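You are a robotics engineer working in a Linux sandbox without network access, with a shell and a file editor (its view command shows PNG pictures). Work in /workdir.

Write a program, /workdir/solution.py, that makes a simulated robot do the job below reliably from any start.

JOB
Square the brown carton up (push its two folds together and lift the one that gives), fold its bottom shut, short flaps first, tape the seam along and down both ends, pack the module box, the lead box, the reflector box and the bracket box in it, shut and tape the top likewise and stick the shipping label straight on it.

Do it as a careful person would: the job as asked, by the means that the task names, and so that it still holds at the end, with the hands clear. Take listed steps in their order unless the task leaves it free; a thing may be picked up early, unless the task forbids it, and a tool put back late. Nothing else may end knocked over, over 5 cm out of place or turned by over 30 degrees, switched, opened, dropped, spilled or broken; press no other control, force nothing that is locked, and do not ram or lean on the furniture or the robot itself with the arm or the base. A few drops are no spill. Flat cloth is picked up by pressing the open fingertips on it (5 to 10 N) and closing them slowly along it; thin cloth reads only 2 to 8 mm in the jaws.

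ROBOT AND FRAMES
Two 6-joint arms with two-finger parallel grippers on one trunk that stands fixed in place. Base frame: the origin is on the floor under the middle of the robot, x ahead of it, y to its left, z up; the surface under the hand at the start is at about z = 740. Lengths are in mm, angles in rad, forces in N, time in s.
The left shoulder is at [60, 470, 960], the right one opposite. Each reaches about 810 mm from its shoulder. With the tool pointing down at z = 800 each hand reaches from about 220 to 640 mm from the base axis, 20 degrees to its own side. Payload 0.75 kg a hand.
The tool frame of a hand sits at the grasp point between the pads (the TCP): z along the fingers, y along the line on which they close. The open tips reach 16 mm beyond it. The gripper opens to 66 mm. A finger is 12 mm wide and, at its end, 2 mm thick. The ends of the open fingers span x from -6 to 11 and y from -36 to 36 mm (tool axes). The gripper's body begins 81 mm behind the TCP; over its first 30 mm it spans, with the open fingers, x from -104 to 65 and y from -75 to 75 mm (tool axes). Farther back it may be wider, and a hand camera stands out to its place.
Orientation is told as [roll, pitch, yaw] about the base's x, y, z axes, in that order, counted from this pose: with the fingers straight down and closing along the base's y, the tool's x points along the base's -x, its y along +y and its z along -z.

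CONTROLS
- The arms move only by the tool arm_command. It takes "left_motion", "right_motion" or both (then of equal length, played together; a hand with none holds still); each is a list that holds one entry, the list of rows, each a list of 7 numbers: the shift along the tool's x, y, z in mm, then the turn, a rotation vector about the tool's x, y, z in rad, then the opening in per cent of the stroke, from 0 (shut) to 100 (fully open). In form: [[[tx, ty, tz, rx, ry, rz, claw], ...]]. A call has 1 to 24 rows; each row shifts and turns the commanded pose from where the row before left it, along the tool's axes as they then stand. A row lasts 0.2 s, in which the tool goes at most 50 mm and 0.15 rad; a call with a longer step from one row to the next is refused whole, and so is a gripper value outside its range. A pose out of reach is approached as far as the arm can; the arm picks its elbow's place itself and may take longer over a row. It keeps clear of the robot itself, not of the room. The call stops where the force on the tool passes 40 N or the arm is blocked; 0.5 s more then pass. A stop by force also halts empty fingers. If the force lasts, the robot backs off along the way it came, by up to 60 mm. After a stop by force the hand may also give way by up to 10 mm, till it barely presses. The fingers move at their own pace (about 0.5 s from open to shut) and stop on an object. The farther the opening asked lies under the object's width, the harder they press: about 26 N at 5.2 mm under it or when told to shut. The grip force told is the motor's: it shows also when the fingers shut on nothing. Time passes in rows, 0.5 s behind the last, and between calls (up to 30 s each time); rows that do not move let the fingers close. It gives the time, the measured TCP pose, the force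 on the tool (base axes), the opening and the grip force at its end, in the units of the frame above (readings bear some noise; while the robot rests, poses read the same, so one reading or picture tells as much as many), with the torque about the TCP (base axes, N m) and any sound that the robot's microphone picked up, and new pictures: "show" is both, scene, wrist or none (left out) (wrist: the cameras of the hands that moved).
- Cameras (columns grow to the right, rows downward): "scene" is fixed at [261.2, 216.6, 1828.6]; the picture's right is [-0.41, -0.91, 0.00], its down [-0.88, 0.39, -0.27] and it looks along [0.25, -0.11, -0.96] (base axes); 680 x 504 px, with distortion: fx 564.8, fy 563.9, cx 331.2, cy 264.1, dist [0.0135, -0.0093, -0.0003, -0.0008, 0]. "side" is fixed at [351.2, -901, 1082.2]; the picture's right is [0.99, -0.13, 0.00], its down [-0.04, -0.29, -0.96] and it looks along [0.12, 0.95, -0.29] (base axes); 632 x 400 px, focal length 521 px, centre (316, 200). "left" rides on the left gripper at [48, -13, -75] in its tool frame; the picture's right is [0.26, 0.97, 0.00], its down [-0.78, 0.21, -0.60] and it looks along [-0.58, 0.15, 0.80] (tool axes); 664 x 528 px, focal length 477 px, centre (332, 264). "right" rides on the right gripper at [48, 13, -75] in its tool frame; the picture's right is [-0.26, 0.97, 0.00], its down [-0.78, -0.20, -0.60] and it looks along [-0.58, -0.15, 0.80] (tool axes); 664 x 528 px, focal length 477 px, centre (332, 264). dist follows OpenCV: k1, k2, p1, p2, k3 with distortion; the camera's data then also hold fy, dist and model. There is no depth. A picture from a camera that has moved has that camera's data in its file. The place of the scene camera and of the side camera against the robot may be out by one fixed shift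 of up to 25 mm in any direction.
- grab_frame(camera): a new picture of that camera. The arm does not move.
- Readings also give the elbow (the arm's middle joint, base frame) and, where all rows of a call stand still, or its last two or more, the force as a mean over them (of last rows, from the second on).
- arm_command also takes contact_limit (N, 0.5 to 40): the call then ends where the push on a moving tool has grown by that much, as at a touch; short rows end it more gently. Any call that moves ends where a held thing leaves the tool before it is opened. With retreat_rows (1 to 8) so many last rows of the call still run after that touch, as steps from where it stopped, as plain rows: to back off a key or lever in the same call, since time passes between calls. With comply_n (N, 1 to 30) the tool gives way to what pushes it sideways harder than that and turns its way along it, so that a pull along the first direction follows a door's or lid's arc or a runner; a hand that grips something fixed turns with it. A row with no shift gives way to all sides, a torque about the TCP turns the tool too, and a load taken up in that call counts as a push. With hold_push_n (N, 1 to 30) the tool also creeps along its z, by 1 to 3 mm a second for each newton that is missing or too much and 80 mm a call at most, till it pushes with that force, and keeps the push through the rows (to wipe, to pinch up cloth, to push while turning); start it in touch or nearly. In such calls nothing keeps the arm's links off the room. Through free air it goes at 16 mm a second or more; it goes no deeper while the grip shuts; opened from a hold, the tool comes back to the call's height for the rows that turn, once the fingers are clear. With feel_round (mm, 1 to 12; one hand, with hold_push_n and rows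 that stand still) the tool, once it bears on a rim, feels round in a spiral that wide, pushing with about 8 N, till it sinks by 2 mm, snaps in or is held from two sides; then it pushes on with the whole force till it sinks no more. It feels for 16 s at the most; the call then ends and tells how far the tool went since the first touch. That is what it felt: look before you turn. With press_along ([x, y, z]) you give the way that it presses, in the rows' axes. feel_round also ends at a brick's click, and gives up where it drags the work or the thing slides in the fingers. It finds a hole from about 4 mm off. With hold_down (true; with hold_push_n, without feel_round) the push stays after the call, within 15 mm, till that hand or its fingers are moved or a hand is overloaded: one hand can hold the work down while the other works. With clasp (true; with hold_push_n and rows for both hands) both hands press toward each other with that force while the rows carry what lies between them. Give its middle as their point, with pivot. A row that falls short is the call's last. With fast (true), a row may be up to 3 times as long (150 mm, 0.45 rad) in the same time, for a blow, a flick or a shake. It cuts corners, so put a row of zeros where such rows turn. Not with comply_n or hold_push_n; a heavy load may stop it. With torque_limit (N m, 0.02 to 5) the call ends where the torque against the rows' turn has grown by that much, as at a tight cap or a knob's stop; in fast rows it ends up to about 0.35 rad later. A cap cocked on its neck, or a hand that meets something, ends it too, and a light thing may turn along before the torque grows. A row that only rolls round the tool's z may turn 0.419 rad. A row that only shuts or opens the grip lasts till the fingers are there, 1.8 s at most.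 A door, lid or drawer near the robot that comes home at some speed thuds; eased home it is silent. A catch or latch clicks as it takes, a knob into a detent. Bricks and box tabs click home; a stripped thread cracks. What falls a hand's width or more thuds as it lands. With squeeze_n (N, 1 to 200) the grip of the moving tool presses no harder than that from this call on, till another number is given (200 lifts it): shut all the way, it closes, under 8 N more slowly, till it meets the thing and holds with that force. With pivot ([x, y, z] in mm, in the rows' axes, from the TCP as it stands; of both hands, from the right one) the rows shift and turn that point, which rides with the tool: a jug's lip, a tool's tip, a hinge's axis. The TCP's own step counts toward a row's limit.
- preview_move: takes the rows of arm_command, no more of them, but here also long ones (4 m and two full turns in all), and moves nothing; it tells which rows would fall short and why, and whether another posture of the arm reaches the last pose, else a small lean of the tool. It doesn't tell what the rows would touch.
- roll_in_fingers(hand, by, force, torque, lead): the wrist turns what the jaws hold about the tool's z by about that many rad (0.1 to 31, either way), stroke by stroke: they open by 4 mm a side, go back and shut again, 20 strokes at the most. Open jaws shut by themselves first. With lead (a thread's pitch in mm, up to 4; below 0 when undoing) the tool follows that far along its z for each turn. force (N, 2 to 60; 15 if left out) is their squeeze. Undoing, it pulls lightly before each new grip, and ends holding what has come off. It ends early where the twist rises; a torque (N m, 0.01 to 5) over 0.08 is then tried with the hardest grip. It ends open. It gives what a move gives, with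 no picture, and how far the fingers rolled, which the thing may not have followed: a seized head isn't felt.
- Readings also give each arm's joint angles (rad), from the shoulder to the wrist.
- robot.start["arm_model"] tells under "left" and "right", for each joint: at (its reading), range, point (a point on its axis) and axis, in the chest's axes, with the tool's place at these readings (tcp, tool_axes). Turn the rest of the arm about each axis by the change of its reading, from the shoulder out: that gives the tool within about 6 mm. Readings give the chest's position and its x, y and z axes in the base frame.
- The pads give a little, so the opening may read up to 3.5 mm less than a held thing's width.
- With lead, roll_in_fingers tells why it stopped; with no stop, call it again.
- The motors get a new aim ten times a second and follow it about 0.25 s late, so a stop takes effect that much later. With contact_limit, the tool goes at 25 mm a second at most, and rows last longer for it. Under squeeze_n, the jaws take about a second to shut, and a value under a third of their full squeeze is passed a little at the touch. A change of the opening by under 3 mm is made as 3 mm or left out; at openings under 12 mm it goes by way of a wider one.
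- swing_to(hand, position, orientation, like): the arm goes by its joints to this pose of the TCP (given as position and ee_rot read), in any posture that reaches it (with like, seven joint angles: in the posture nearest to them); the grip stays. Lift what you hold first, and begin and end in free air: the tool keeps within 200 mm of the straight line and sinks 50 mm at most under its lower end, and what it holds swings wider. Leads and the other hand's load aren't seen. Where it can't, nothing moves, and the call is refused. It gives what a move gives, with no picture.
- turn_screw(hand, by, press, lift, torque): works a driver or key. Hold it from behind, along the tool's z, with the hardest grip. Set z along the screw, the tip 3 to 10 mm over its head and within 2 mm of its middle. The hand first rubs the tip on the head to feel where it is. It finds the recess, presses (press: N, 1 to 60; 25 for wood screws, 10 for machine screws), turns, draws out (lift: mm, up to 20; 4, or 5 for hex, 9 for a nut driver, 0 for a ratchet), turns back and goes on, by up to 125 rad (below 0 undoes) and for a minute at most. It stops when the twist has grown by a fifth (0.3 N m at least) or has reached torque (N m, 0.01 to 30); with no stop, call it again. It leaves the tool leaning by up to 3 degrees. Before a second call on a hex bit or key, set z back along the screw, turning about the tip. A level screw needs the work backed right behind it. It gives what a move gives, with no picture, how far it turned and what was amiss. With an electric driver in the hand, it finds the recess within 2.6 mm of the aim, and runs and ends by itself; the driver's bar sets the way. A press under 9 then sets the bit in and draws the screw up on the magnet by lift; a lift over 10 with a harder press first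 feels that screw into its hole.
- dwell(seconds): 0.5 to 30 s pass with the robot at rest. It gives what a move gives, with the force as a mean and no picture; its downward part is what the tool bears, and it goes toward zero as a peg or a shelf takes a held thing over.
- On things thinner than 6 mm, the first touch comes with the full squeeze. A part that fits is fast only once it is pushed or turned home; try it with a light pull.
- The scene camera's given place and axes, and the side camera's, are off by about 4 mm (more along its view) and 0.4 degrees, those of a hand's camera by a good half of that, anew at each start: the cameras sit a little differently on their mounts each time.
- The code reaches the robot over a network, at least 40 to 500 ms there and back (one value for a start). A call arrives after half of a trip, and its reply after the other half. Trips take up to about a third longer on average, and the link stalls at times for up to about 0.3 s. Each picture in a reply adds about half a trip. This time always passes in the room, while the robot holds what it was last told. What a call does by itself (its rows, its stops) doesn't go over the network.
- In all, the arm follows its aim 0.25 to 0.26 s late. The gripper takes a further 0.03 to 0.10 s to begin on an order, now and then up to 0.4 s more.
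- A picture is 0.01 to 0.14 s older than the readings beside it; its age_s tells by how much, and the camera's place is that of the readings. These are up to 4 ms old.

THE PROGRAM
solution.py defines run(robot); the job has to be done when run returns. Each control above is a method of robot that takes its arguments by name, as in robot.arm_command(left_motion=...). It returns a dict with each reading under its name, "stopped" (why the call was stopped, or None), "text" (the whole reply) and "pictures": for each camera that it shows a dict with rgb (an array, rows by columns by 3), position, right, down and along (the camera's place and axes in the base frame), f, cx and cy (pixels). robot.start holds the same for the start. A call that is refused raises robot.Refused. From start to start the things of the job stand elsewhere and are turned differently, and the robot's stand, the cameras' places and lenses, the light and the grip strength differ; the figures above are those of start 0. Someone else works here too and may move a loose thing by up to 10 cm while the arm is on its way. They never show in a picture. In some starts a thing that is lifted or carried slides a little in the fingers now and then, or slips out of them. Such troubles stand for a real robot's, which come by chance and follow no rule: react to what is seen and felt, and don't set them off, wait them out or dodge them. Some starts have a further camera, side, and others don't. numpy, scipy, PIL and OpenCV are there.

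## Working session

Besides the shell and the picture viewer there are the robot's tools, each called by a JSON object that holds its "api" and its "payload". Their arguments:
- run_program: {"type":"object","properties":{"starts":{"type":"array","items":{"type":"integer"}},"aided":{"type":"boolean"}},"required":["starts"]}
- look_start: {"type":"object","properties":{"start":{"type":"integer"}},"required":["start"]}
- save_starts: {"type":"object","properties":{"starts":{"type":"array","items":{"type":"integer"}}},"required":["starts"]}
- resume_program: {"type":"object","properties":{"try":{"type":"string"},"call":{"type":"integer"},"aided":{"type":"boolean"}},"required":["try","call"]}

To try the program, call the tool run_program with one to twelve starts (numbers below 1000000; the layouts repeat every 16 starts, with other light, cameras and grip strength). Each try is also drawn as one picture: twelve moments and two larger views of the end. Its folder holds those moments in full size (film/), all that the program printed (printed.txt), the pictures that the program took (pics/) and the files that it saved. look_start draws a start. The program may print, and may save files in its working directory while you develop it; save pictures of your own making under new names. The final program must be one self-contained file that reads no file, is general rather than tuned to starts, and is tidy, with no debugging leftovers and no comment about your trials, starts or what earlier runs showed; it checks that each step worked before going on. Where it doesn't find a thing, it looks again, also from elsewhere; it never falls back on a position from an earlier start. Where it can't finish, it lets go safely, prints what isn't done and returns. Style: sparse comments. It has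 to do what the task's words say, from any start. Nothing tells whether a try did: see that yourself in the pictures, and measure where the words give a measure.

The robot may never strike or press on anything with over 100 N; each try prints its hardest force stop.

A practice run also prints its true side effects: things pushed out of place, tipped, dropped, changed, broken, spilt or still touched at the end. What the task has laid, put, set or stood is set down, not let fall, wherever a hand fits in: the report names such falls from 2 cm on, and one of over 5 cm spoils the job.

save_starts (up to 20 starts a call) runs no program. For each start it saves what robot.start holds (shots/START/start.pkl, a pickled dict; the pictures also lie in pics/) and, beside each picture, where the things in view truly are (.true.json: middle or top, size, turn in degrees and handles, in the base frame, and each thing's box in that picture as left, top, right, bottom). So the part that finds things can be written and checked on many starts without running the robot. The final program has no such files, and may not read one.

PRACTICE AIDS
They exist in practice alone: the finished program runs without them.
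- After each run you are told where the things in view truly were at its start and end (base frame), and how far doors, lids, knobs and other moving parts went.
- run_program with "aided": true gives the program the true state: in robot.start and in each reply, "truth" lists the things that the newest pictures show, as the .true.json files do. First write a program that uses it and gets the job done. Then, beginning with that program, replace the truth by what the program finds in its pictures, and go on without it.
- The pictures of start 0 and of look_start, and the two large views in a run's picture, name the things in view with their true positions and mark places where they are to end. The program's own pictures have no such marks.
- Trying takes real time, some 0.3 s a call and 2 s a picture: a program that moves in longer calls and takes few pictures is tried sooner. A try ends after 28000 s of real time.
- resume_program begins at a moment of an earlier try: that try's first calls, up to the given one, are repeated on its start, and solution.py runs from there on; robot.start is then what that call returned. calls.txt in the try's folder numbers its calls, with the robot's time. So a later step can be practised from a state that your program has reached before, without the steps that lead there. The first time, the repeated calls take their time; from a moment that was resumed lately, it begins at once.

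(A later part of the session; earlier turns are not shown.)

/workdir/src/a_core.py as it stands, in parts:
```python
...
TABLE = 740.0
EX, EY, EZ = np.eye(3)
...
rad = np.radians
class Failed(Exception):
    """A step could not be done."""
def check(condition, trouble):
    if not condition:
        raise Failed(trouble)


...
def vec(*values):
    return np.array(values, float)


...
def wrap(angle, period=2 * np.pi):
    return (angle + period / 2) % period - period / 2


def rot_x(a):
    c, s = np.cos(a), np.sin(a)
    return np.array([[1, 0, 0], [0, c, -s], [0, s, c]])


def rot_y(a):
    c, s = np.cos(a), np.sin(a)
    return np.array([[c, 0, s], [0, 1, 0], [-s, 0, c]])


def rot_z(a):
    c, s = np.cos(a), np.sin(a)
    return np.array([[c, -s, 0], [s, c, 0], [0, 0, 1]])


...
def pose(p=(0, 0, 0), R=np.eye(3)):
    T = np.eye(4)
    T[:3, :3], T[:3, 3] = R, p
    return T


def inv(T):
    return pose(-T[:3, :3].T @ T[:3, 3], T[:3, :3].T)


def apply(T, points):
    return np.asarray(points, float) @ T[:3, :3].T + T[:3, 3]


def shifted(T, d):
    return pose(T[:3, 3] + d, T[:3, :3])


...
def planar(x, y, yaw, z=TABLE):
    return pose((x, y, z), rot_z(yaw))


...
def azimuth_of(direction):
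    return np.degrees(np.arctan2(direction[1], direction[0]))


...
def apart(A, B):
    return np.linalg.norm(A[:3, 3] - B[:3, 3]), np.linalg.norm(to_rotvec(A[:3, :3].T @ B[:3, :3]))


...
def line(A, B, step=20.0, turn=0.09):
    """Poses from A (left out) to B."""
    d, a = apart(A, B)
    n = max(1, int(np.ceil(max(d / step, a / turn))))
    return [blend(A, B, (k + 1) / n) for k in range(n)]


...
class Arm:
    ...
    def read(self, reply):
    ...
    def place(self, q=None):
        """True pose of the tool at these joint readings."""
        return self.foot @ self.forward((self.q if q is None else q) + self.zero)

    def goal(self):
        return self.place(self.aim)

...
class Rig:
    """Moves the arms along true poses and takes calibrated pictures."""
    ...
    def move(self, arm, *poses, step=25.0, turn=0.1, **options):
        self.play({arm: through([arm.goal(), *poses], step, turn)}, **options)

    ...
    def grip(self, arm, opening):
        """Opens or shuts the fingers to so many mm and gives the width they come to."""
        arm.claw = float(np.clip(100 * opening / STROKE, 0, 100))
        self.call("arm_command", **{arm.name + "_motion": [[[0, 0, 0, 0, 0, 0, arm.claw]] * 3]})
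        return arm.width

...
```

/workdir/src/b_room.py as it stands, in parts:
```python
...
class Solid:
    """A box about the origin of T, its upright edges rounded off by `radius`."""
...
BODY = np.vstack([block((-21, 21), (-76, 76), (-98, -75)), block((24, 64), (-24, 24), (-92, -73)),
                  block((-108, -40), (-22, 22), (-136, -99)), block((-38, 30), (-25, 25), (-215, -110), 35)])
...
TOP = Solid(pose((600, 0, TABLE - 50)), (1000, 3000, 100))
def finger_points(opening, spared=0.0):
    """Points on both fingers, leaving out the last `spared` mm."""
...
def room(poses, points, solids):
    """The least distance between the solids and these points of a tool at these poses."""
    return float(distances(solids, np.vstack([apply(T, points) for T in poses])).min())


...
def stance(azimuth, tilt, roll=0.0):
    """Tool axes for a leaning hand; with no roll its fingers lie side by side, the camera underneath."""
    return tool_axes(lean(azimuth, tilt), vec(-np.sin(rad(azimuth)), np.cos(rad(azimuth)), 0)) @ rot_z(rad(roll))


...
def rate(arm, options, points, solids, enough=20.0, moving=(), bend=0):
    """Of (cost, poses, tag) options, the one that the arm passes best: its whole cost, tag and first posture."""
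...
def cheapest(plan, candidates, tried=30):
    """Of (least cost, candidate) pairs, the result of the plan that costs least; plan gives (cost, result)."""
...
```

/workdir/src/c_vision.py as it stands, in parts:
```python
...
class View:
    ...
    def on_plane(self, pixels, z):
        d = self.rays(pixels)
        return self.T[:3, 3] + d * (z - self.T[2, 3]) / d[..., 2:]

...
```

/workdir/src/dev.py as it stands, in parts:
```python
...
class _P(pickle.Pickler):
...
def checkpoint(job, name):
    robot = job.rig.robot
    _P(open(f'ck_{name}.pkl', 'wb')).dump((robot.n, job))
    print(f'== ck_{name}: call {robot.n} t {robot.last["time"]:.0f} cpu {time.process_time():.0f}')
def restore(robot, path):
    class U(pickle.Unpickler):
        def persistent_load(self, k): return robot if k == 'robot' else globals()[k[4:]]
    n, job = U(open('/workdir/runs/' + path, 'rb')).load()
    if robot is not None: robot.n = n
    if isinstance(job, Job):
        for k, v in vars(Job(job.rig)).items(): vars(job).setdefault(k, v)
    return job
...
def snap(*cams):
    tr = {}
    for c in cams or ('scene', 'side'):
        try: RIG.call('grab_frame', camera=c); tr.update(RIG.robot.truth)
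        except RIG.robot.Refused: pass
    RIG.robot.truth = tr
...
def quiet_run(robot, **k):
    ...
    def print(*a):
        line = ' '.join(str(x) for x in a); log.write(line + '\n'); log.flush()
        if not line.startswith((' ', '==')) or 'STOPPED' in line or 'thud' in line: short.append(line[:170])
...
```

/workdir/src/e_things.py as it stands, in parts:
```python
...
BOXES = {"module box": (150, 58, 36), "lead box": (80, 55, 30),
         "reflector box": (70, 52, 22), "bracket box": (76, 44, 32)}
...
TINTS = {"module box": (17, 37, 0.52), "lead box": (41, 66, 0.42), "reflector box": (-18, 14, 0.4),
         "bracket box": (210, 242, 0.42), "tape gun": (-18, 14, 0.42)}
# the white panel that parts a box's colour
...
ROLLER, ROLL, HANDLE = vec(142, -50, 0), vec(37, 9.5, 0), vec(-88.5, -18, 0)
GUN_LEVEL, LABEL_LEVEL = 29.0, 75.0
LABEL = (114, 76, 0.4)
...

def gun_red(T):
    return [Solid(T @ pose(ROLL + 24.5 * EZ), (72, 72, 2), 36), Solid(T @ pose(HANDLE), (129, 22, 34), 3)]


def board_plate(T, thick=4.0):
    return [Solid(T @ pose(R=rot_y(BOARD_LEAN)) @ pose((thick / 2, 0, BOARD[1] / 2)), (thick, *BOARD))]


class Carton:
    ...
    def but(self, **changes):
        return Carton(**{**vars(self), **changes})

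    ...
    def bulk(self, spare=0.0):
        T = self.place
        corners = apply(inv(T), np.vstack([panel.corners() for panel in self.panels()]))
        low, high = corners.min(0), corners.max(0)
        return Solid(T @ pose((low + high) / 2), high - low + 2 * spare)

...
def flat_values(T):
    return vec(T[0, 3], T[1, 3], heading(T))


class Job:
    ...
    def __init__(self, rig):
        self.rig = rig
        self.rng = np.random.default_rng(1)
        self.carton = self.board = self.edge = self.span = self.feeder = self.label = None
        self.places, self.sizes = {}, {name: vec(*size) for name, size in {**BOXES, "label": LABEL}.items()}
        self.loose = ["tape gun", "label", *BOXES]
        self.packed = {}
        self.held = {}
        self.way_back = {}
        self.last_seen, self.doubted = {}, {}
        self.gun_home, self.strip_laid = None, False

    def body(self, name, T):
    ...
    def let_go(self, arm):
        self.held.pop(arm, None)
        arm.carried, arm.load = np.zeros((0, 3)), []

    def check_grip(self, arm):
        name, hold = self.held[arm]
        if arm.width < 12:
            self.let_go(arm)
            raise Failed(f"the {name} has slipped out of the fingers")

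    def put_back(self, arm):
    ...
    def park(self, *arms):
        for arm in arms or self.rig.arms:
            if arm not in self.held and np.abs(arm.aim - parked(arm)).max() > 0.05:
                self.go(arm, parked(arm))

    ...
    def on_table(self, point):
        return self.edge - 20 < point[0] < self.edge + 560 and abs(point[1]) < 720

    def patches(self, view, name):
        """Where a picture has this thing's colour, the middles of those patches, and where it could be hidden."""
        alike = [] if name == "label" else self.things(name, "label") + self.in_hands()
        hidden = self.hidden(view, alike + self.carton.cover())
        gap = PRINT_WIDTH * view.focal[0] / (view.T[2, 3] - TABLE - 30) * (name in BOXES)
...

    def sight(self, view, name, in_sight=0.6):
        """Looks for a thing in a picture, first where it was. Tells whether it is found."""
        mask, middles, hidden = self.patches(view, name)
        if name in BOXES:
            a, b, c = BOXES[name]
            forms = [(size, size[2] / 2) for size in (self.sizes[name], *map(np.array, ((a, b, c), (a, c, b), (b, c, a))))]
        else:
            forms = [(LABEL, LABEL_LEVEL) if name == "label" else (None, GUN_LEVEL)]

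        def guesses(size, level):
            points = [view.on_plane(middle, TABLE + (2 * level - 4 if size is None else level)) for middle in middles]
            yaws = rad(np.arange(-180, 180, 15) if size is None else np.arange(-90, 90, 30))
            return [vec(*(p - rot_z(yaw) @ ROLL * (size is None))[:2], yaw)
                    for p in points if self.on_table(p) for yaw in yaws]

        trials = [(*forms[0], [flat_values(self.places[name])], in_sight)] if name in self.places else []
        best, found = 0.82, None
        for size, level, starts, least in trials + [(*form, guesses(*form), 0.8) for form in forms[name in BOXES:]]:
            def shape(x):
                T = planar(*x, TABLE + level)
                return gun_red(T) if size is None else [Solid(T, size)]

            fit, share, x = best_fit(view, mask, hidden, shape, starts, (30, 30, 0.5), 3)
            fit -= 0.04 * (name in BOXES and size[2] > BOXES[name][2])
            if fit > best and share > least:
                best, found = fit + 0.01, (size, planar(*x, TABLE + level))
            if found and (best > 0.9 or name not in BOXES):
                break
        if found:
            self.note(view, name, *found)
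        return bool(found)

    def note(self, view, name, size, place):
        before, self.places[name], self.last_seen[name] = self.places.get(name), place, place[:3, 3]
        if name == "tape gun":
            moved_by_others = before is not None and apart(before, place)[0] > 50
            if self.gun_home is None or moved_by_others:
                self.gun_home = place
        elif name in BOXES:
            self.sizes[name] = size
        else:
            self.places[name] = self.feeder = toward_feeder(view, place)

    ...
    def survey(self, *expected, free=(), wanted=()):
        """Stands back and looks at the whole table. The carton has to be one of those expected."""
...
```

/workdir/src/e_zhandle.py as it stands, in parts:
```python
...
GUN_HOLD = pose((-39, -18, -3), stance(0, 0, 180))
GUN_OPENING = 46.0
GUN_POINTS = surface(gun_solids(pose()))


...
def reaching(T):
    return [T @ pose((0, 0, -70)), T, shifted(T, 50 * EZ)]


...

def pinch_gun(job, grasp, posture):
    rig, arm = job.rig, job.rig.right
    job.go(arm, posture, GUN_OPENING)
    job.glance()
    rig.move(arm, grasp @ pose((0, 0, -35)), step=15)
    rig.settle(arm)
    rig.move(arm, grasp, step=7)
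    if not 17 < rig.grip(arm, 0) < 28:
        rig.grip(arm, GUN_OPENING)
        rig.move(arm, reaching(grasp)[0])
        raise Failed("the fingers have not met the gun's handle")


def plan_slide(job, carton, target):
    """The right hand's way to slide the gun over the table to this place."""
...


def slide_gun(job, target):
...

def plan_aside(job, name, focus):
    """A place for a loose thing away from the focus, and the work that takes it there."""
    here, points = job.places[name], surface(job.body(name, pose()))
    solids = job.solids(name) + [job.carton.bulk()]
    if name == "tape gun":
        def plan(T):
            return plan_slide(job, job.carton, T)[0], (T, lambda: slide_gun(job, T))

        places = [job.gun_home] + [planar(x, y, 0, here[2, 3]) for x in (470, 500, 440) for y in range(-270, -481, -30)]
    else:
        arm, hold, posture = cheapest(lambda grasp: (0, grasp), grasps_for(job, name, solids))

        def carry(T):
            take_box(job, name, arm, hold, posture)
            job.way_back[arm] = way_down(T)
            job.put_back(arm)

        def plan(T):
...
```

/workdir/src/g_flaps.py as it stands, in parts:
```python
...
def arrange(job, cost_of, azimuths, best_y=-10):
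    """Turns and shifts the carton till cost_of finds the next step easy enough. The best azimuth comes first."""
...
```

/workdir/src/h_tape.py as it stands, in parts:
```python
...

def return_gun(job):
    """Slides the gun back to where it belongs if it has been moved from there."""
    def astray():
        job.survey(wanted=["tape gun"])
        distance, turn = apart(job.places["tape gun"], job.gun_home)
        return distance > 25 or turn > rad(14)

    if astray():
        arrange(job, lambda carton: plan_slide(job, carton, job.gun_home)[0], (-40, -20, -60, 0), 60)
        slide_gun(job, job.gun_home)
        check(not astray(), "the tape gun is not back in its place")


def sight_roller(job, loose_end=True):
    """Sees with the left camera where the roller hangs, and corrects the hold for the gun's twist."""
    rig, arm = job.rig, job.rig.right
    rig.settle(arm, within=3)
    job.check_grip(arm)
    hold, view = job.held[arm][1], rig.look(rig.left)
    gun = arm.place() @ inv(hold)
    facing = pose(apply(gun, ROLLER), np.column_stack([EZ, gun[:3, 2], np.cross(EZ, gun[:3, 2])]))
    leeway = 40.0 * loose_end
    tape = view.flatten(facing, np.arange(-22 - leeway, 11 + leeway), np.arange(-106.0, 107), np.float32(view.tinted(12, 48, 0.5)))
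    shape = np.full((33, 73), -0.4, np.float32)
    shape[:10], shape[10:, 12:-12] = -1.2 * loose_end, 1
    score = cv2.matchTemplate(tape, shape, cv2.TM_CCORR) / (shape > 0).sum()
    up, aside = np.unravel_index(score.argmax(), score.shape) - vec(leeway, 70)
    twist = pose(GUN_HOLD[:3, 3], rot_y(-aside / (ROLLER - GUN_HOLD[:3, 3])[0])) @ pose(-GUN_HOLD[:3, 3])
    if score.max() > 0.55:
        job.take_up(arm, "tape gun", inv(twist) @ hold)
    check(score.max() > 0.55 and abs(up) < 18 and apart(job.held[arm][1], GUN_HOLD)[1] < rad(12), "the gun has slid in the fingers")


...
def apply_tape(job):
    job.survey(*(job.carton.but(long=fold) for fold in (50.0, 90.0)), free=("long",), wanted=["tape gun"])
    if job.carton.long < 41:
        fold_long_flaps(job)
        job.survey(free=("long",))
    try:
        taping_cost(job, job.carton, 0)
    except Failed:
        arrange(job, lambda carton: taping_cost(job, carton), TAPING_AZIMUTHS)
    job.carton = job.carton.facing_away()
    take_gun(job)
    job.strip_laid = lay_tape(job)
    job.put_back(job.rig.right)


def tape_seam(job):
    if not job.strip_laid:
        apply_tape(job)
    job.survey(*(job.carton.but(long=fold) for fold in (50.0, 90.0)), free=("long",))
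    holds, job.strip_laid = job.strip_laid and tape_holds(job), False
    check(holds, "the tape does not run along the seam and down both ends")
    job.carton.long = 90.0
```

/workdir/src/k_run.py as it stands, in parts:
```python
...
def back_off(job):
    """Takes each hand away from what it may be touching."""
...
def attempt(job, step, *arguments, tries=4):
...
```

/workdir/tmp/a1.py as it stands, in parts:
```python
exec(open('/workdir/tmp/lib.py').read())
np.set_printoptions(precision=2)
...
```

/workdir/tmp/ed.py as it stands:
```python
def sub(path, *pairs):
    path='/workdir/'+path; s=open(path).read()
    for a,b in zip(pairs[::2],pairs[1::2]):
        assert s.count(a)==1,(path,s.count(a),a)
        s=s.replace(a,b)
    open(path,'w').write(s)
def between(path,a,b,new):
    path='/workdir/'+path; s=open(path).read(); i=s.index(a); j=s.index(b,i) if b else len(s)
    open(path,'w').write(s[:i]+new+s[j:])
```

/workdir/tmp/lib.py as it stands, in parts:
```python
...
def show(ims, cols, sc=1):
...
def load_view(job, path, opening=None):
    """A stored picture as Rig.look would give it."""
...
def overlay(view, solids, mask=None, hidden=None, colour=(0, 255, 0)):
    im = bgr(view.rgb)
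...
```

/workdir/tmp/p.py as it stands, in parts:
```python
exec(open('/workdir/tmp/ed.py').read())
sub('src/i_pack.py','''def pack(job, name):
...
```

```bash
cd /workdir && cat > tmp/e1.py <<'E'
exec(open('/workdir/tmp/ed.py').read())
sub('src/e_things.py', '''def gun_red(T):
    return [Solid(T @ pose(ROLL + 24.5 * EZ), (72, 72, 2), 36), Solid(T @ pose(HANDLE), (129, 22, 34), 3)]
''', '''def gun_red(T):
    """What shows of its hub and handle; a plate covers most of the hub's back."""
    hub = Solid(T @ pose(ROLL + 24.5 * EZ), (72, 72, 2), 36) if T[2, 2] > 0 else Solid(T @ pose((39, 34, -24)), (58, 22, 2), 11)
    return [hub, Solid(T @ pose(HANDLE), (129, 22, 34), 3)]
''')
between('src/e_things.py', '    def sight(self, view, name', '    def note(', '''    def sight(self, view, name, in_sight=0.6):
        """Looks for a thing in a picture, first where it was. Tells whether it is found."""
        mask, middles, hidden = self.patches(view, name)
        trials = [(size, lie, None, 0.8) for size, lie in ways_to_lie(name)]
        if name in self.places:
            start = flat_values(self.places[name])
            trials.insert(0, (self.sizes.get(name), inv(planar(*start)) @ self.places[name], [start], in_sight))
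        best, found = 0.82, None
        for size, lie, starts, least in trials:
            def shape(x):
                return gun_red(planar(*x) @ lie) if size is None else [Solid(planar(*x) @ lie, size)]

            patch = shape(np.zeros(3))[0].T[:3, 3]
            points = [view.on_plane(middle, patch[2]) for middle in middles]
            yaws = rad(np.arange(-180, 180, 15) if size is None else np.arange(-90, 90, 30))
            starts = starts or [vec(*(p - rot_z(yaw) @ patch)[:2], yaw) for p in points if self.on_table(p) for yaw in yaws]
            fit, share, x = best_fit(view, mask, hidden, shape, starts, (30, 30, 0.5), 3)
            fit -= 0.04 * (name in BOXES and size[2] > BOXES[name][2])
            if fit > best and share > least:
                best, found = fit + 0.01, (size, planar(*x) @ lie)
            if found and (best > 0.9 or name not in BOXES):
                break
        if found:
            self.note(view, name, *found)
        return bool(found)

''')
sub('src/e_things.py', '''def board_plate(''', '''def ways_to_lie(name):
    """A thing's sizes and its poses over a place on the table."""
    if name == "tape gun":
        return [(None, pose(GUN_LEVEL * EZ)), (None, pose((GUN_LEVEL - 3) * EZ, rot_x(np.pi)))]
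    if name == "label":
        return [(vec(*LABEL), pose(LABEL_LEVEL * EZ))]
    a, b, c = BOXES[name]
    return [(vec(*size), pose(size[2] / 2 * EZ)) for size in ((a, b, c), (a, c, b), (b, c, a))]


def board_plate(''')
sub('src/e_zhandle.py', '''def pinch_gun(job, grasp, posture):''', '''def pinch_gun(job, grasp, posture):''',
'''def plan_aside(''', '''def gun_places(job):
    return [job.gun_home] + [planar(x, y, 0, TABLE + GUN_LEVEL) for x in (470, 500, 440) for y in range(-270, -481, -30)]


def plan_relay(job, target):
    """The right hand's way to lift the gun by the end of its handle, so that it swings down, and to lay it
    at this place with its hub up. The nose stays on the table while the gun swings."""
    here, solids = job.places["tape gun"], job.solids("tape gun") + [job.carton.bulk()]
    up, first, last = here[2, 2], apply(here, HANDLE_END), apply(target, HANDLE_END)
    swings = np.linspace(rad(5), rad(58), 9)
    arc = [last + GUN_HANG * (target[:3, 0] * (np.sin(swings[-1]) - np.sin(a)) + np.cos(a) * EZ) - 14 * EZ for a in swings]
    over = [vec(*point[:2], TABLE + GUN_HANG + 25) for point in (first, arc[0])]
    # Over the nose and down the other side, the gun changes face.
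    begin, end = azimuth_of(up * here[:3, 0]), azimuth_of(target[:3, 0])
    turn = wrap(end - begin, 360)
    hanging = [pose(point, rot_z(rad(begin + t * turn)) @ rot_y(np.pi / 2)) @ pose(-HANDLE_END)
               for t in np.linspace(0, 1, 12) for point in [over[0] + t * (over[1] - over[0])]]
    check(room(hanging + line(hanging[-1], target), GUN_POINTS, solids) > 15, "the gun's way is barred")
    options = []
    for tilt, roll in product((0, -15, 15), (0, 180)):
        low, high = stance(begin, tilt, roll), stance(end, tilt + 40, roll)
        way = [pose(first, low), pose(over[0], low), pose(over[1], stance(end, tilt, roll)), pose(over[1], high)]
        way += [pose(point, high) for point in arc] + [pose(last, stance(end, 15, roll))]
        options.append((abs(tilt) / 30 + abs(turn) / 180, reaching(way[0])[:1] + way + reaching(way[-1])[:1], way))
    return rate(job.rig.right, options, np.vstack([BODY, finger_points(GUN_OPENING)]), solids + [TOP], 10)


def relay_gun(job):
    """Lays a gun that has slipped from the fingers in its place or near it."""
    def plan(T):
        cost, way, posture = plan_relay(job, T)
        return cost, (T, way, posture)

    rig, arm = job.rig, job.rig.right
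    target, way, posture = cheapest(plan, [(apart(T, job.gun_home)[0] / 100, T) for T in gun_places(job)])
    pinch_gun(job, way[0], posture)
    del job.places["tape gun"]
    try:
        rig.move(arm, *way[1:], step=10)
    finally:
        rig.grip(arm, GUN_OPENING)
    job.places["tape gun"] = target
    rig.move(arm, reaching(way[-1])[0], step=12)


def plan_aside(''',
'''        places = [job.gun_home] + [planar(x, y, 0, here[2, 3]) for x in (470, 500, 440) for y in range(-270, -481, -30)]
''', '''        places = gun_places(job)
''',
'''GUN_OPENING = 46.0
''', '''GUN_OPENING = 46.0
HANDLE_END, GUN_HANG = vec(-133, -18, 0), 287.0
''')
E
python3 tmp/e1.py; cat > tmp/a3.py <<'E'
import sys; sys.argv=sys.argv[:1]
exec(open('/workdir/tmp/lib.py').read())
job=restore(None,'112_start55/ck_failed.pkl'); v=load_view(job,'112_start55/pics/972_scene.png')
_bf=best_fit
def best_fit(*a):
    r=_bf(*a); print('  fit',r); return r
print(job.sight(v,'tape gun'),job.places.get('tape gun'),job.gun_home)
for p in ('791_right','797_right'):
    del job.places['tape gun']
    w=load_view(job,f'112_start55/pics/{p}.png',66); print(job.sight(w,'tape gun')); job.sight(v,'tape gun')
mask,_,hidden=job.patches(v,'tape gun')
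show([overlay(v,gun_red(job.places['tape gun']),mask,hidden)[40:240,240:440]],1,3)
for T in gun_places(job)[:9]:
    try: print(flat_values(T),plan_relay(job,T)[::2])
    except Failed as e: print(flat_values(T),e)
E
python3 tmp/a3.py
```

```text
  fit (np.float64(0.318954790543343), np.float64(0.9995638901003053), array([ 578.9, -198.5,    1. ]))
  fit (np.float64(0.6123013130615066), np.float64(0.9993084370677732), array([ 575.2, -200.9,    1.3]))
False None [[   1.     0.2    0.   482.3]
 [  -0.2    1.     0.  -305.1]
 [   0.     0.     1.   769. ]
 [   0.     0.     0.     1. ]]Traceback (most recent call last):
  File "/workdir/tmp/a3.py", line 9, in <module>
    del job.places['tape gun']
        ~~~~~~~~~~^^^^^^^^^^^^
KeyError: 'tape gun'
```

View /workdir/tmp/m.png

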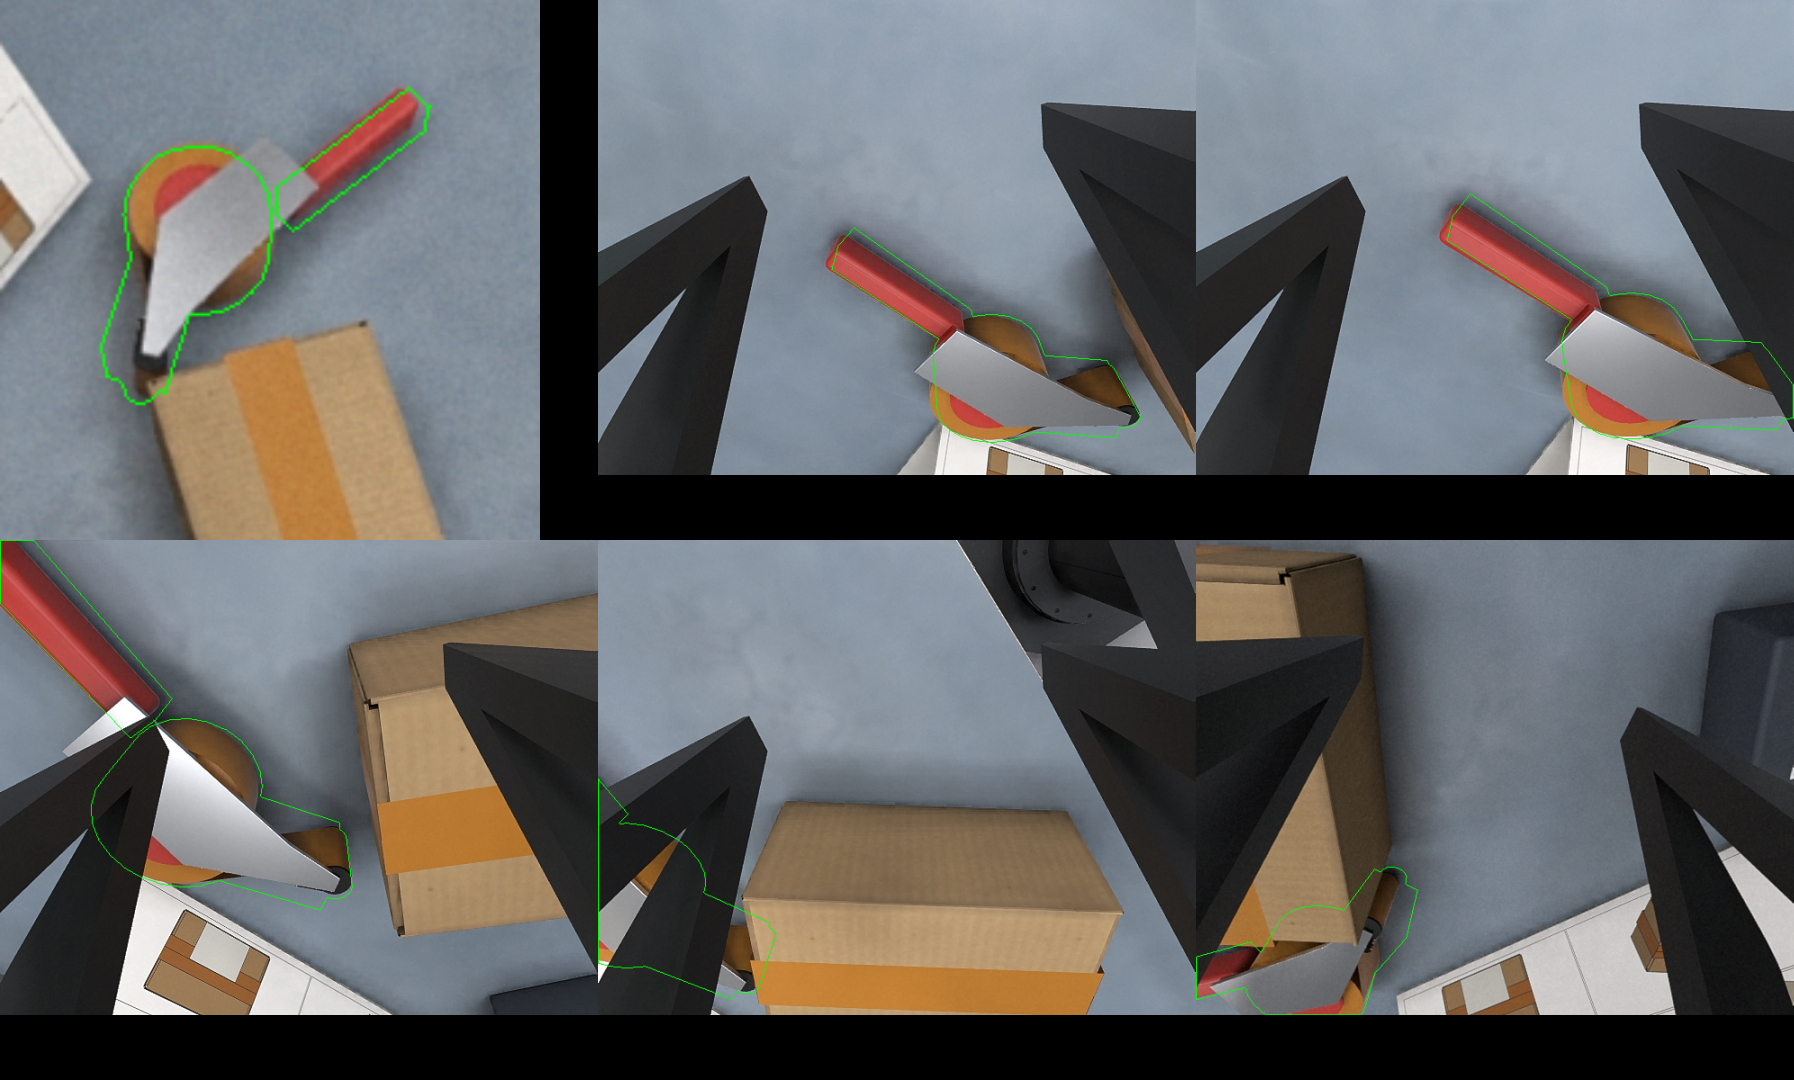

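```bash
cd /workdir && cat > tmp/e1.py <<'E'
exec(open('/workdir/tmp/ed.py').read())
between('src/e_things.py', 'def gun_red(T):', 'def ways_to_lie', '''def gun_red(T):
    """What shows of its hub and handle; on its back a plate covers part of each."""
    if T[2, 2] < 0:
        return [Solid(T @ pose((36, 34, -24)), (56, 22, 2), 11), Solid(T @ pose(HANDLE - 9 * EX), (111, 21, 32), 3)]
    return [Solid(T @ pose(ROLL + 24.5 * EZ), (72, 72, 2), 36), Solid(T @ pose(HANDLE), (129, 22, 34), 3)]


''')
E
python3 tmp/e1.py; cat > tmp/a3.py <<'E'
import sys; sys.argv=sys.argv[:1]
exec(open('/workdir/tmp/lib.py').read())
job=restore(None,'112_start55/ck_failed.pkl'); v=load_view(job,'112_start55/pics/972_scene.png')
_bf=best_fit
def best_fit(*a):
    global R
    R=_bf(*a); print('  fit',R); return R
ims=[]
for p in ('972_scene','791_right','797_right'):
    job.places.pop('tape gun',0)
    w=load_view(job,f'112_start55/pics/{p}.png',66); print(job.sight(w,'tape gun'))
    mask,_,hidden=job.patches(w,'tape gun'); T=planar(*R[2])@ways_to_lie('tape gun')[1][1]
    im=overlay(w,gun_red(T),mask,hidden); ims.append(cv2.resize(im[60:190,280:410],None,fx=4,fy=4) if 'scene' in p else im)
show(ims,3,1)
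job.places['tape gun']=T
for T in gun_places(job)[:9]:
    try: print(flat_values(T),plan_relay(job,T)[::2])
    except Failed as e: print(flat_values(T),e)
E
python3 tmp/a3.py
```

```text
  fit (np.float64(0.318954790543343), np.float64(0.9995638901003053), array([ 578.9, -198.5,    1. ]))
  fit (np.float64(0.7237704918032787), np.float64(0.9991776315789473), array([ 575.8, -197.5,    1.3]))
False
  fit (np.float64(0.44696863131242087), np.float64(0.9999184472353613), array([ 536.3, -263.4,   -2.5]))
  fit (np.float64(0.823708869034648), np.float64(0.9998808814770697), array([ 580.7, -194. ,    1.3]))
True
  fit (np.float64(0.42275902522263104), np.float64(0.9999382143960457), array([ 545.2, -262.2,   -2.4]))
  fit (np.float64(0.8322354350243819), np.float64(0.9999071667285555), array([ 581.2, -192. ,    1.3]))
True
[ 482.3 -305.1   -0.2] (np.float64(1.4451039359468383), array([ 0.3,  0.6,  1.4, -0. ,  1.1, -1. ]))
[ 470. -270.    0.] (np.float64(2.053370302515416), array([ 0.4,  0.8,  1.1, -0.2,  1.4, -0.8]))
[ 470. -300.    0.] (np.float64(1.2453528800577003), array([ 0.3,  0.6,  1.4, -0. ,  1.1, -1. ]))
[ 470. -330.    0.] (np.float64(0.9442115857471867), array([ 0.3,  0.6,  1.4, -0. ,  1.1,  2.2]))
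[ 470. -360.    0.] (np.float64(0.7966227149418537), array([ 0.3,  0.6,  1.4, -0. ,  1.1,  2.2]))
[ 470. -390.    0.] (np.float64(1.1319233654523497), array([ 0.3,  0.6,  1.4, -0. ,  1.1,  2.2]))
[ 470. -420.    0.] (np.float64(1.542209613162925), array([ 0.3,  0.6,  1.4, -0. ,  1.1,  2.2]))
[ 470. -450.    0.] (np.float64(1.8523852391681714), array([ 0.3,  0.6,  1.4, -0. ,  1.1,  2.2]))
[ 470. -480.    0.] (np.float64(1.6001324247133315), array([ 0.3,  0.6,  1.4, -0. ,  1.1,  2.2]))
```

View /workdir/tmp/m.png

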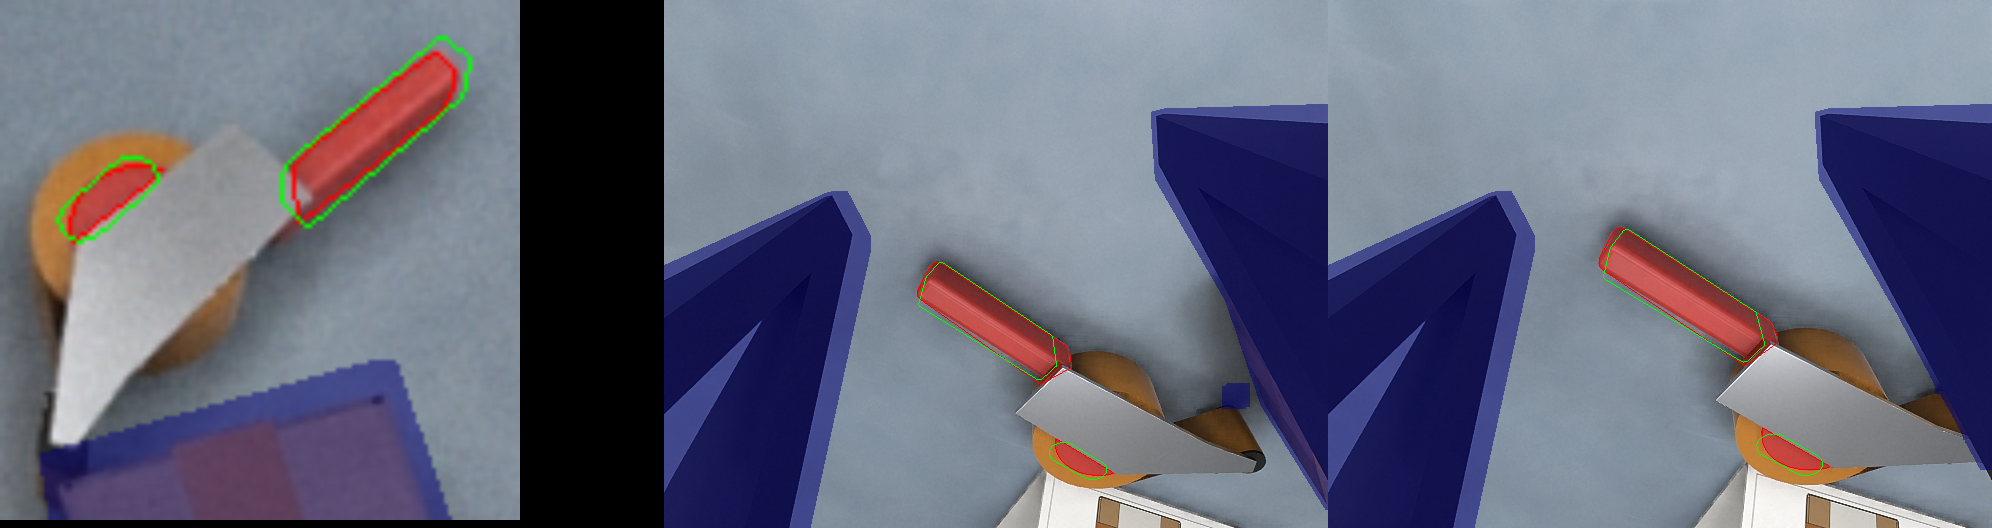

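```bash
cd /workdir && cat > tmp/e1.py <<'E'
exec(open('/workdir/tmp/ed.py').read())
sub('src/e_things.py', "(56, 22, 2), 11), Solid(T @ pose(HANDLE - 9 * EX), (111, 21, 32), 3)]", "(50, 19, 2), 9), Solid(T @ pose(HANDLE - 9 * EX), (111, 19, 28), 3)]",
"            fit -= 0.04 * (name in BOXES and size[2] > BOXES[name][2])\n", "            fit += 0.08 * (lie[2, 2] < 0) - 0.04 * (name in BOXES and size[2] > BOXES[name][2])\n",
"        self.gun_home, self.strip_laid = None, False\n", "        self.gun_home, self.gun_dropped, self.strip_laid = None, False, False\n",
'''        if arm.width < 12:
            self.let_go(arm)
            raise Failed(f"the {name} has slipped out of the fingers")
''', '''        if arm.width < 12:
            self.lose(arm)
            raise Failed(f"the {name} has slipped out of the fingers")
''',
'''    def check_grip(self, arm):
''', '''    def lose(self, arm):
        name, hold = self.held[arm]
        self.last_seen[name] = np.r_[(arm.place() @ inv(hold))[:2, 3], TABLE]
        self.gun_dropped |= name == "tape gun"
        self.let_go(arm)

    def check_grip(self, arm):
''')
sub('src/k_run.py', '''arm.width < 12:
            job.let_go(arm)''', '''arm.width < 12:
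            job.lose(arm)''')
between('src/e_zhandle.py', 'def plan_relay(', 'def plan_aside(', '''def plan_relay(job, target):
    """The right hand's way to lift the gun by the end of its handle till it hangs, and to lay it at this place,
    swinging it about its nose. Laid down the other way, it changes face."""
    here, solids = job.places["tape gun"], job.solids("tape gun") + [job.carton.bulk()]
    first, last = apply(here, HANDLE_END), apply(target, HANDLE_END)
    swings = np.linspace(rad(3), rad(55), 9)
    arc = [last + GUN_HANG * (target[:3, 0] * (np.sin(swings[-1]) - np.sin(a)) + np.cos(a) * EZ) - 20 * EZ for a in swings]
    over = [vec(*point[:2], TABLE + GUN_HANG + 25) for point in (first, arc[0])]
    begin, end = azimuth_of(here[2, 2] * here[:3, 0]), azimuth_of(target[:3, 0])
    turn = wrap(end - begin, 360)
    hanging = [pose(over[0] + t * (over[1] - over[0]), rot_z(rad(begin + t * turn)) @ rot_y(np.pi / 2)) @ pose(-HANDLE_END)
               for t in np.linspace(0, 1, 12)]
    check(room(hanging + line(hanging[-1], target), GUN_POINTS, solids) > 15, "the gun's way is barred")
    options = []
    for tilt, roll in product((0, -15, 15), (0, 180)):
        low, high = stance(begin, tilt, roll), stance(end, tilt + 45, roll)
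        way = [pose(first, low), pose(over[0], low), pose(over[1], stance(end, tilt, roll)), pose(over[1], high)]
        way += [pose(point, high) for point in arc] + [pose(last, stance(end, 15, roll))]
        options.append((abs(tilt) / 30 + abs(turn) / 180, reaching(way[0])[:1] + way + reaching(way[-1])[:1], way))
    return rate(job.rig.right, options, np.vstack([BODY, finger_points(GUN_OPENING)]), solids + [TOP], 10)


def relay_gun(job):
    """Lays a gun that has slipped from the fingers in its place or near it, with its hub up."""
    def plan(T):
        cost, way, posture = plan_relay(job, T)
        return cost, (T, way, posture)

    rig, arm = job.rig, job.rig.right
    target, way, posture = cheapest(plan, [(apart(T, job.gun_home)[0] / 100, T) for T in gun_places(job)])
    pinch_gun(job, way[0], posture)
    del job.places["tape gun"]
    try:
        rig.move(arm, *way[1:5], step=10)
        for _ in range(5):
            if arm.force[2] < 15:
                rig.move(arm, shifted(arm.goal(), -5 * EZ))
        sunk = arm.goal()[:3, 3] - way[4][:3, 3]
        rig.move(arm, *(shifted(T, sunk) for T in way[5:-1]), way[-1], step=8)
    finally:
        rig.grip(arm, GUN_OPENING)
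    job.places["tape gun"] = target
    rig.move(arm, reaching(way[-1])[0], step=12)


''')
between('src/h_tape.py', 'def return_gun(job):', 'def sight_roller', '''def survey_seam(job, **options):
    job.survey(*(job.carton.but(long=fold) for fold in (50.0, 90.0)), free=("long",), **options)


def astray(job):
    distance, turn = apart(job.places["tape gun"], job.gun_home)
    return distance > 25 or turn > rad(14)


def recover_gun(job):
    job.gun_dropped = False
    survey_seam(job, wanted=["tape gun"])
    if apart(job.places["tape gun"], job.gun_home)[1] < rad(40):
        try:
            return astray(job) and slide_gun(job, job.gun_home)
        except Failed:
            back_off(job)
    relay_gun(job)


def return_gun(job):
    """Slides the gun back to where it belongs if it has been moved from there."""
    job.survey(wanted=["tape gun"])
    if apart(job.places["tape gun"], job.gun_home)[1] > rad(60):
        relay_gun(job)
        job.survey(wanted=["tape gun"])
    if astray(job):
        arrange(job, lambda carton: plan_slide(job, carton, job.gun_home)[0], (-40, -20, -60, 0), 60)
        slide_gun(job, job.gun_home)
        job.survey(wanted=["tape gun"])
        check(not astray(job), "the tape gun is not back in its place")


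''')
sub('src/h_tape.py', '''    job.survey(*(job.carton.but(long=fold) for fold in (50.0, 90.0)), free=("long",), wanted=["tape gun"])
''', '''    survey_seam(job, wanted=["tape gun"])
    if job.places["tape gun"][2, 2] < 0:
        relay_gun(job)
        survey_seam(job, wanted=["tape gun"])
''', '''    if not job.strip_laid:
        apply_tape(job)
    job.survey(*(job.carton.but(long=fold) for fold in (50.0, 90.0)), free=("long",))
''', '''    if job.gun_dropped:
        recover_gun(job)
    if not job.strip_laid:
        apply_tape(job)
    survey_seam(job)
''')
E
python3 tmp/e1.py; cat >> src/dev.py <<'E'
_withdraw_gun = withdraw_gun
def withdraw_gun(job):
    _withdraw_gun(job); snap('scene', 'left'); t = job.rig.robot.truth.get('red tape gun'); arm = job.rig.right
    if t: print('   gun centre in nominal gun frame', apply(GUN_HOLD @ inv(arm.place()), t['centre']), 'w', arm.width, 'tilt', t.get('tilt'))
E
cat > tmp/drop.py <<'E'
def run(robot):
    seed = int(abs(robot.start['pictures']['scene']['position'][0]) * 1000) % 9973
    def then(job):
        rig = job.rig; rng = np.random.default_rng(seed); when = rng.choice([1, 2, 4, 6, 8, 9, 11, 25, 28, 31, 34, 37, 45, 50, 52]); count = [0]; _call = Rig.call
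        def call(rig, name, **k):
            if rig.right in job.held and name in ('swing_to', 'arm_command') and count[0] is not None:
                count[0] += 1
                names = [f.name for f in traceback.extract_stack()]
                if count[0] >= when or 'put_back' in names:
                    count[0] = None; print('DROP at', when, [n for n in names if n not in ('call', 'play', 'move')][-4:], 'TCP', rig.right.place()[:3, 3])
                    _call(rig, 'arm_command', right_motion=[[[0, 0, 0, 0, 0, 0, 60]] * 6]); _call(rig, 'arm_command', right_motion=[[[0, 0, 0, 0, 0, 0, 0]] * 3])
                    raise Failed('the held thing left the tool')
            return _call(rig, name, **k)
        Rig.call = call
        try: attempt(job, tape_seam, tries=1)
        except Failed: pass
        try: job.park()
        except Failed as e: print('park', e)
        snap(); print('GUN', [(t['centre'], t['yaw'], t['tilt']) for k, t in rig.robot.truth.items() if 'gun' in k]); checkpoint(job, '06_dropped')
        try: recover_gun(job); survey_seam(job, wanted=['tape gun']); print('RECOVERED', flat_values(job.places['tape gun']) * (1, 1, 57.3), job.places['tape gun'][2, 2], 'home', flat_values(job.gun_home) * (1, 1, 57.3))
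        except Failed as e: print('NOT RECOVERED', e, [f'{f.name}:{f.lineno}' for f in traceback.extract_tb(e.__traceback__)][1:])
        snap()
    quiet_run(robot, tries=3, until=6, then=then)
E
python3 tmp/a3.py | head -12; python3 tmp/dry.py 0 | tail -3; ./build.sh tmp/drop.py
```

```text
  fit (np.float64(0.318954790543343), np.float64(0.9995638901003053), array([ 578.9, -198.5,    1. ]))
  fit (np.float64(0.8149532710280374), np.float64(0.9990521327014218), array([ 577.2, -196.8,    1.3]))
True
  fit (np.float64(0.44696863131242087), np.float64(0.9999184472353613), array([ 536.3, -263.4,   -2.5]))
  fit (np.float64(0.8372638742226916), np.float64(0.9998639825897715), array([ 579.6, -195.4,    1.3]))
True
  fit (np.float64(0.42275902522263104), np.float64(0.9999382143960457), array([ 545.2, -262.2,   -2.4]))
  fit (np.float64(0.8435293038613225), np.float64(0.999894436820437), array([ 579.6, -195.5,    1.3]))
True
[ 482.3 -305.1   -0.2] (np.float64(1.650091262736935), array([ 0.3,  0.6,  1.4, -0. ,  1.1, -1. ]))
[ 470. -270.    0.] (np.float64(1.7149678418699965), array([ 0.4,  0.8,  1.2, -0.2,  1.4, -0.8]))
[ 470. -300.    0.] (np.float64(1.4136335005795322), array([ 0.3,  0.6,  1.4, -0. ,  1.1, -1. ]))
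  4 make_square 0.5s 20 calls [402.  45.] az 69 177 th 90 short 0 long 0
  5 fold_short_flaps 0.4s 18 calls [402.  45.] az 69 177 th 90 short 88 long 0
  6 fold_long_flaps 4.9s 39 calls [387. -10.] az -36 177 th 90 short 88 long 52
Traceback (most recent call last):
  File "/workdir/tmp/dry.py", line 69, in <module>
    for n in ns: dry(n, len(ns) == 1); sys.stdout.flush()
                 ~~~^^^^^^^^^^^^^^^^^
  File "/workdir/tmp/dry.py", line 60, in dry
    try: step[0](job, *step[1:])
         ~~~~~~~^^^^^^^^^^^^^^^^
  File "/workdir/src/h_tape.py", line 381, in tape_seam
    apply_tape(job)
    ~~~~~~~~~~^^^^^
  File "/workdir/src/h_tape.py", line 373, in apply_tape
    job.strip_laid = lay_tape(job)
                     ~~~~~~~~^^^^^
  File "/workdir/src/h_tape.py", line 325, in lay_tape
    withdraw_gun(job)
    ~~~~~~~~~~~~^^^^^
  File "/workdir/src/dev.py", line 120, in withdraw_gun
    _withdraw_gun(job); snap('scene', 'left'); t = job.rig.robot.truth.get('red tape gun'); arm = job.rig.right
                        ~~~~^^^^^^^^^^^^^^^^^
  File "/workdir/src/dev.py", line 47, in snap
    try: RIG.call('grab_frame', camera=c); tr.update(RIG.robot.truth)
                                                     ^^^^^^^^^^^^^^^
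AttributeError: 'Fake' object has no attribute 'truth'
```

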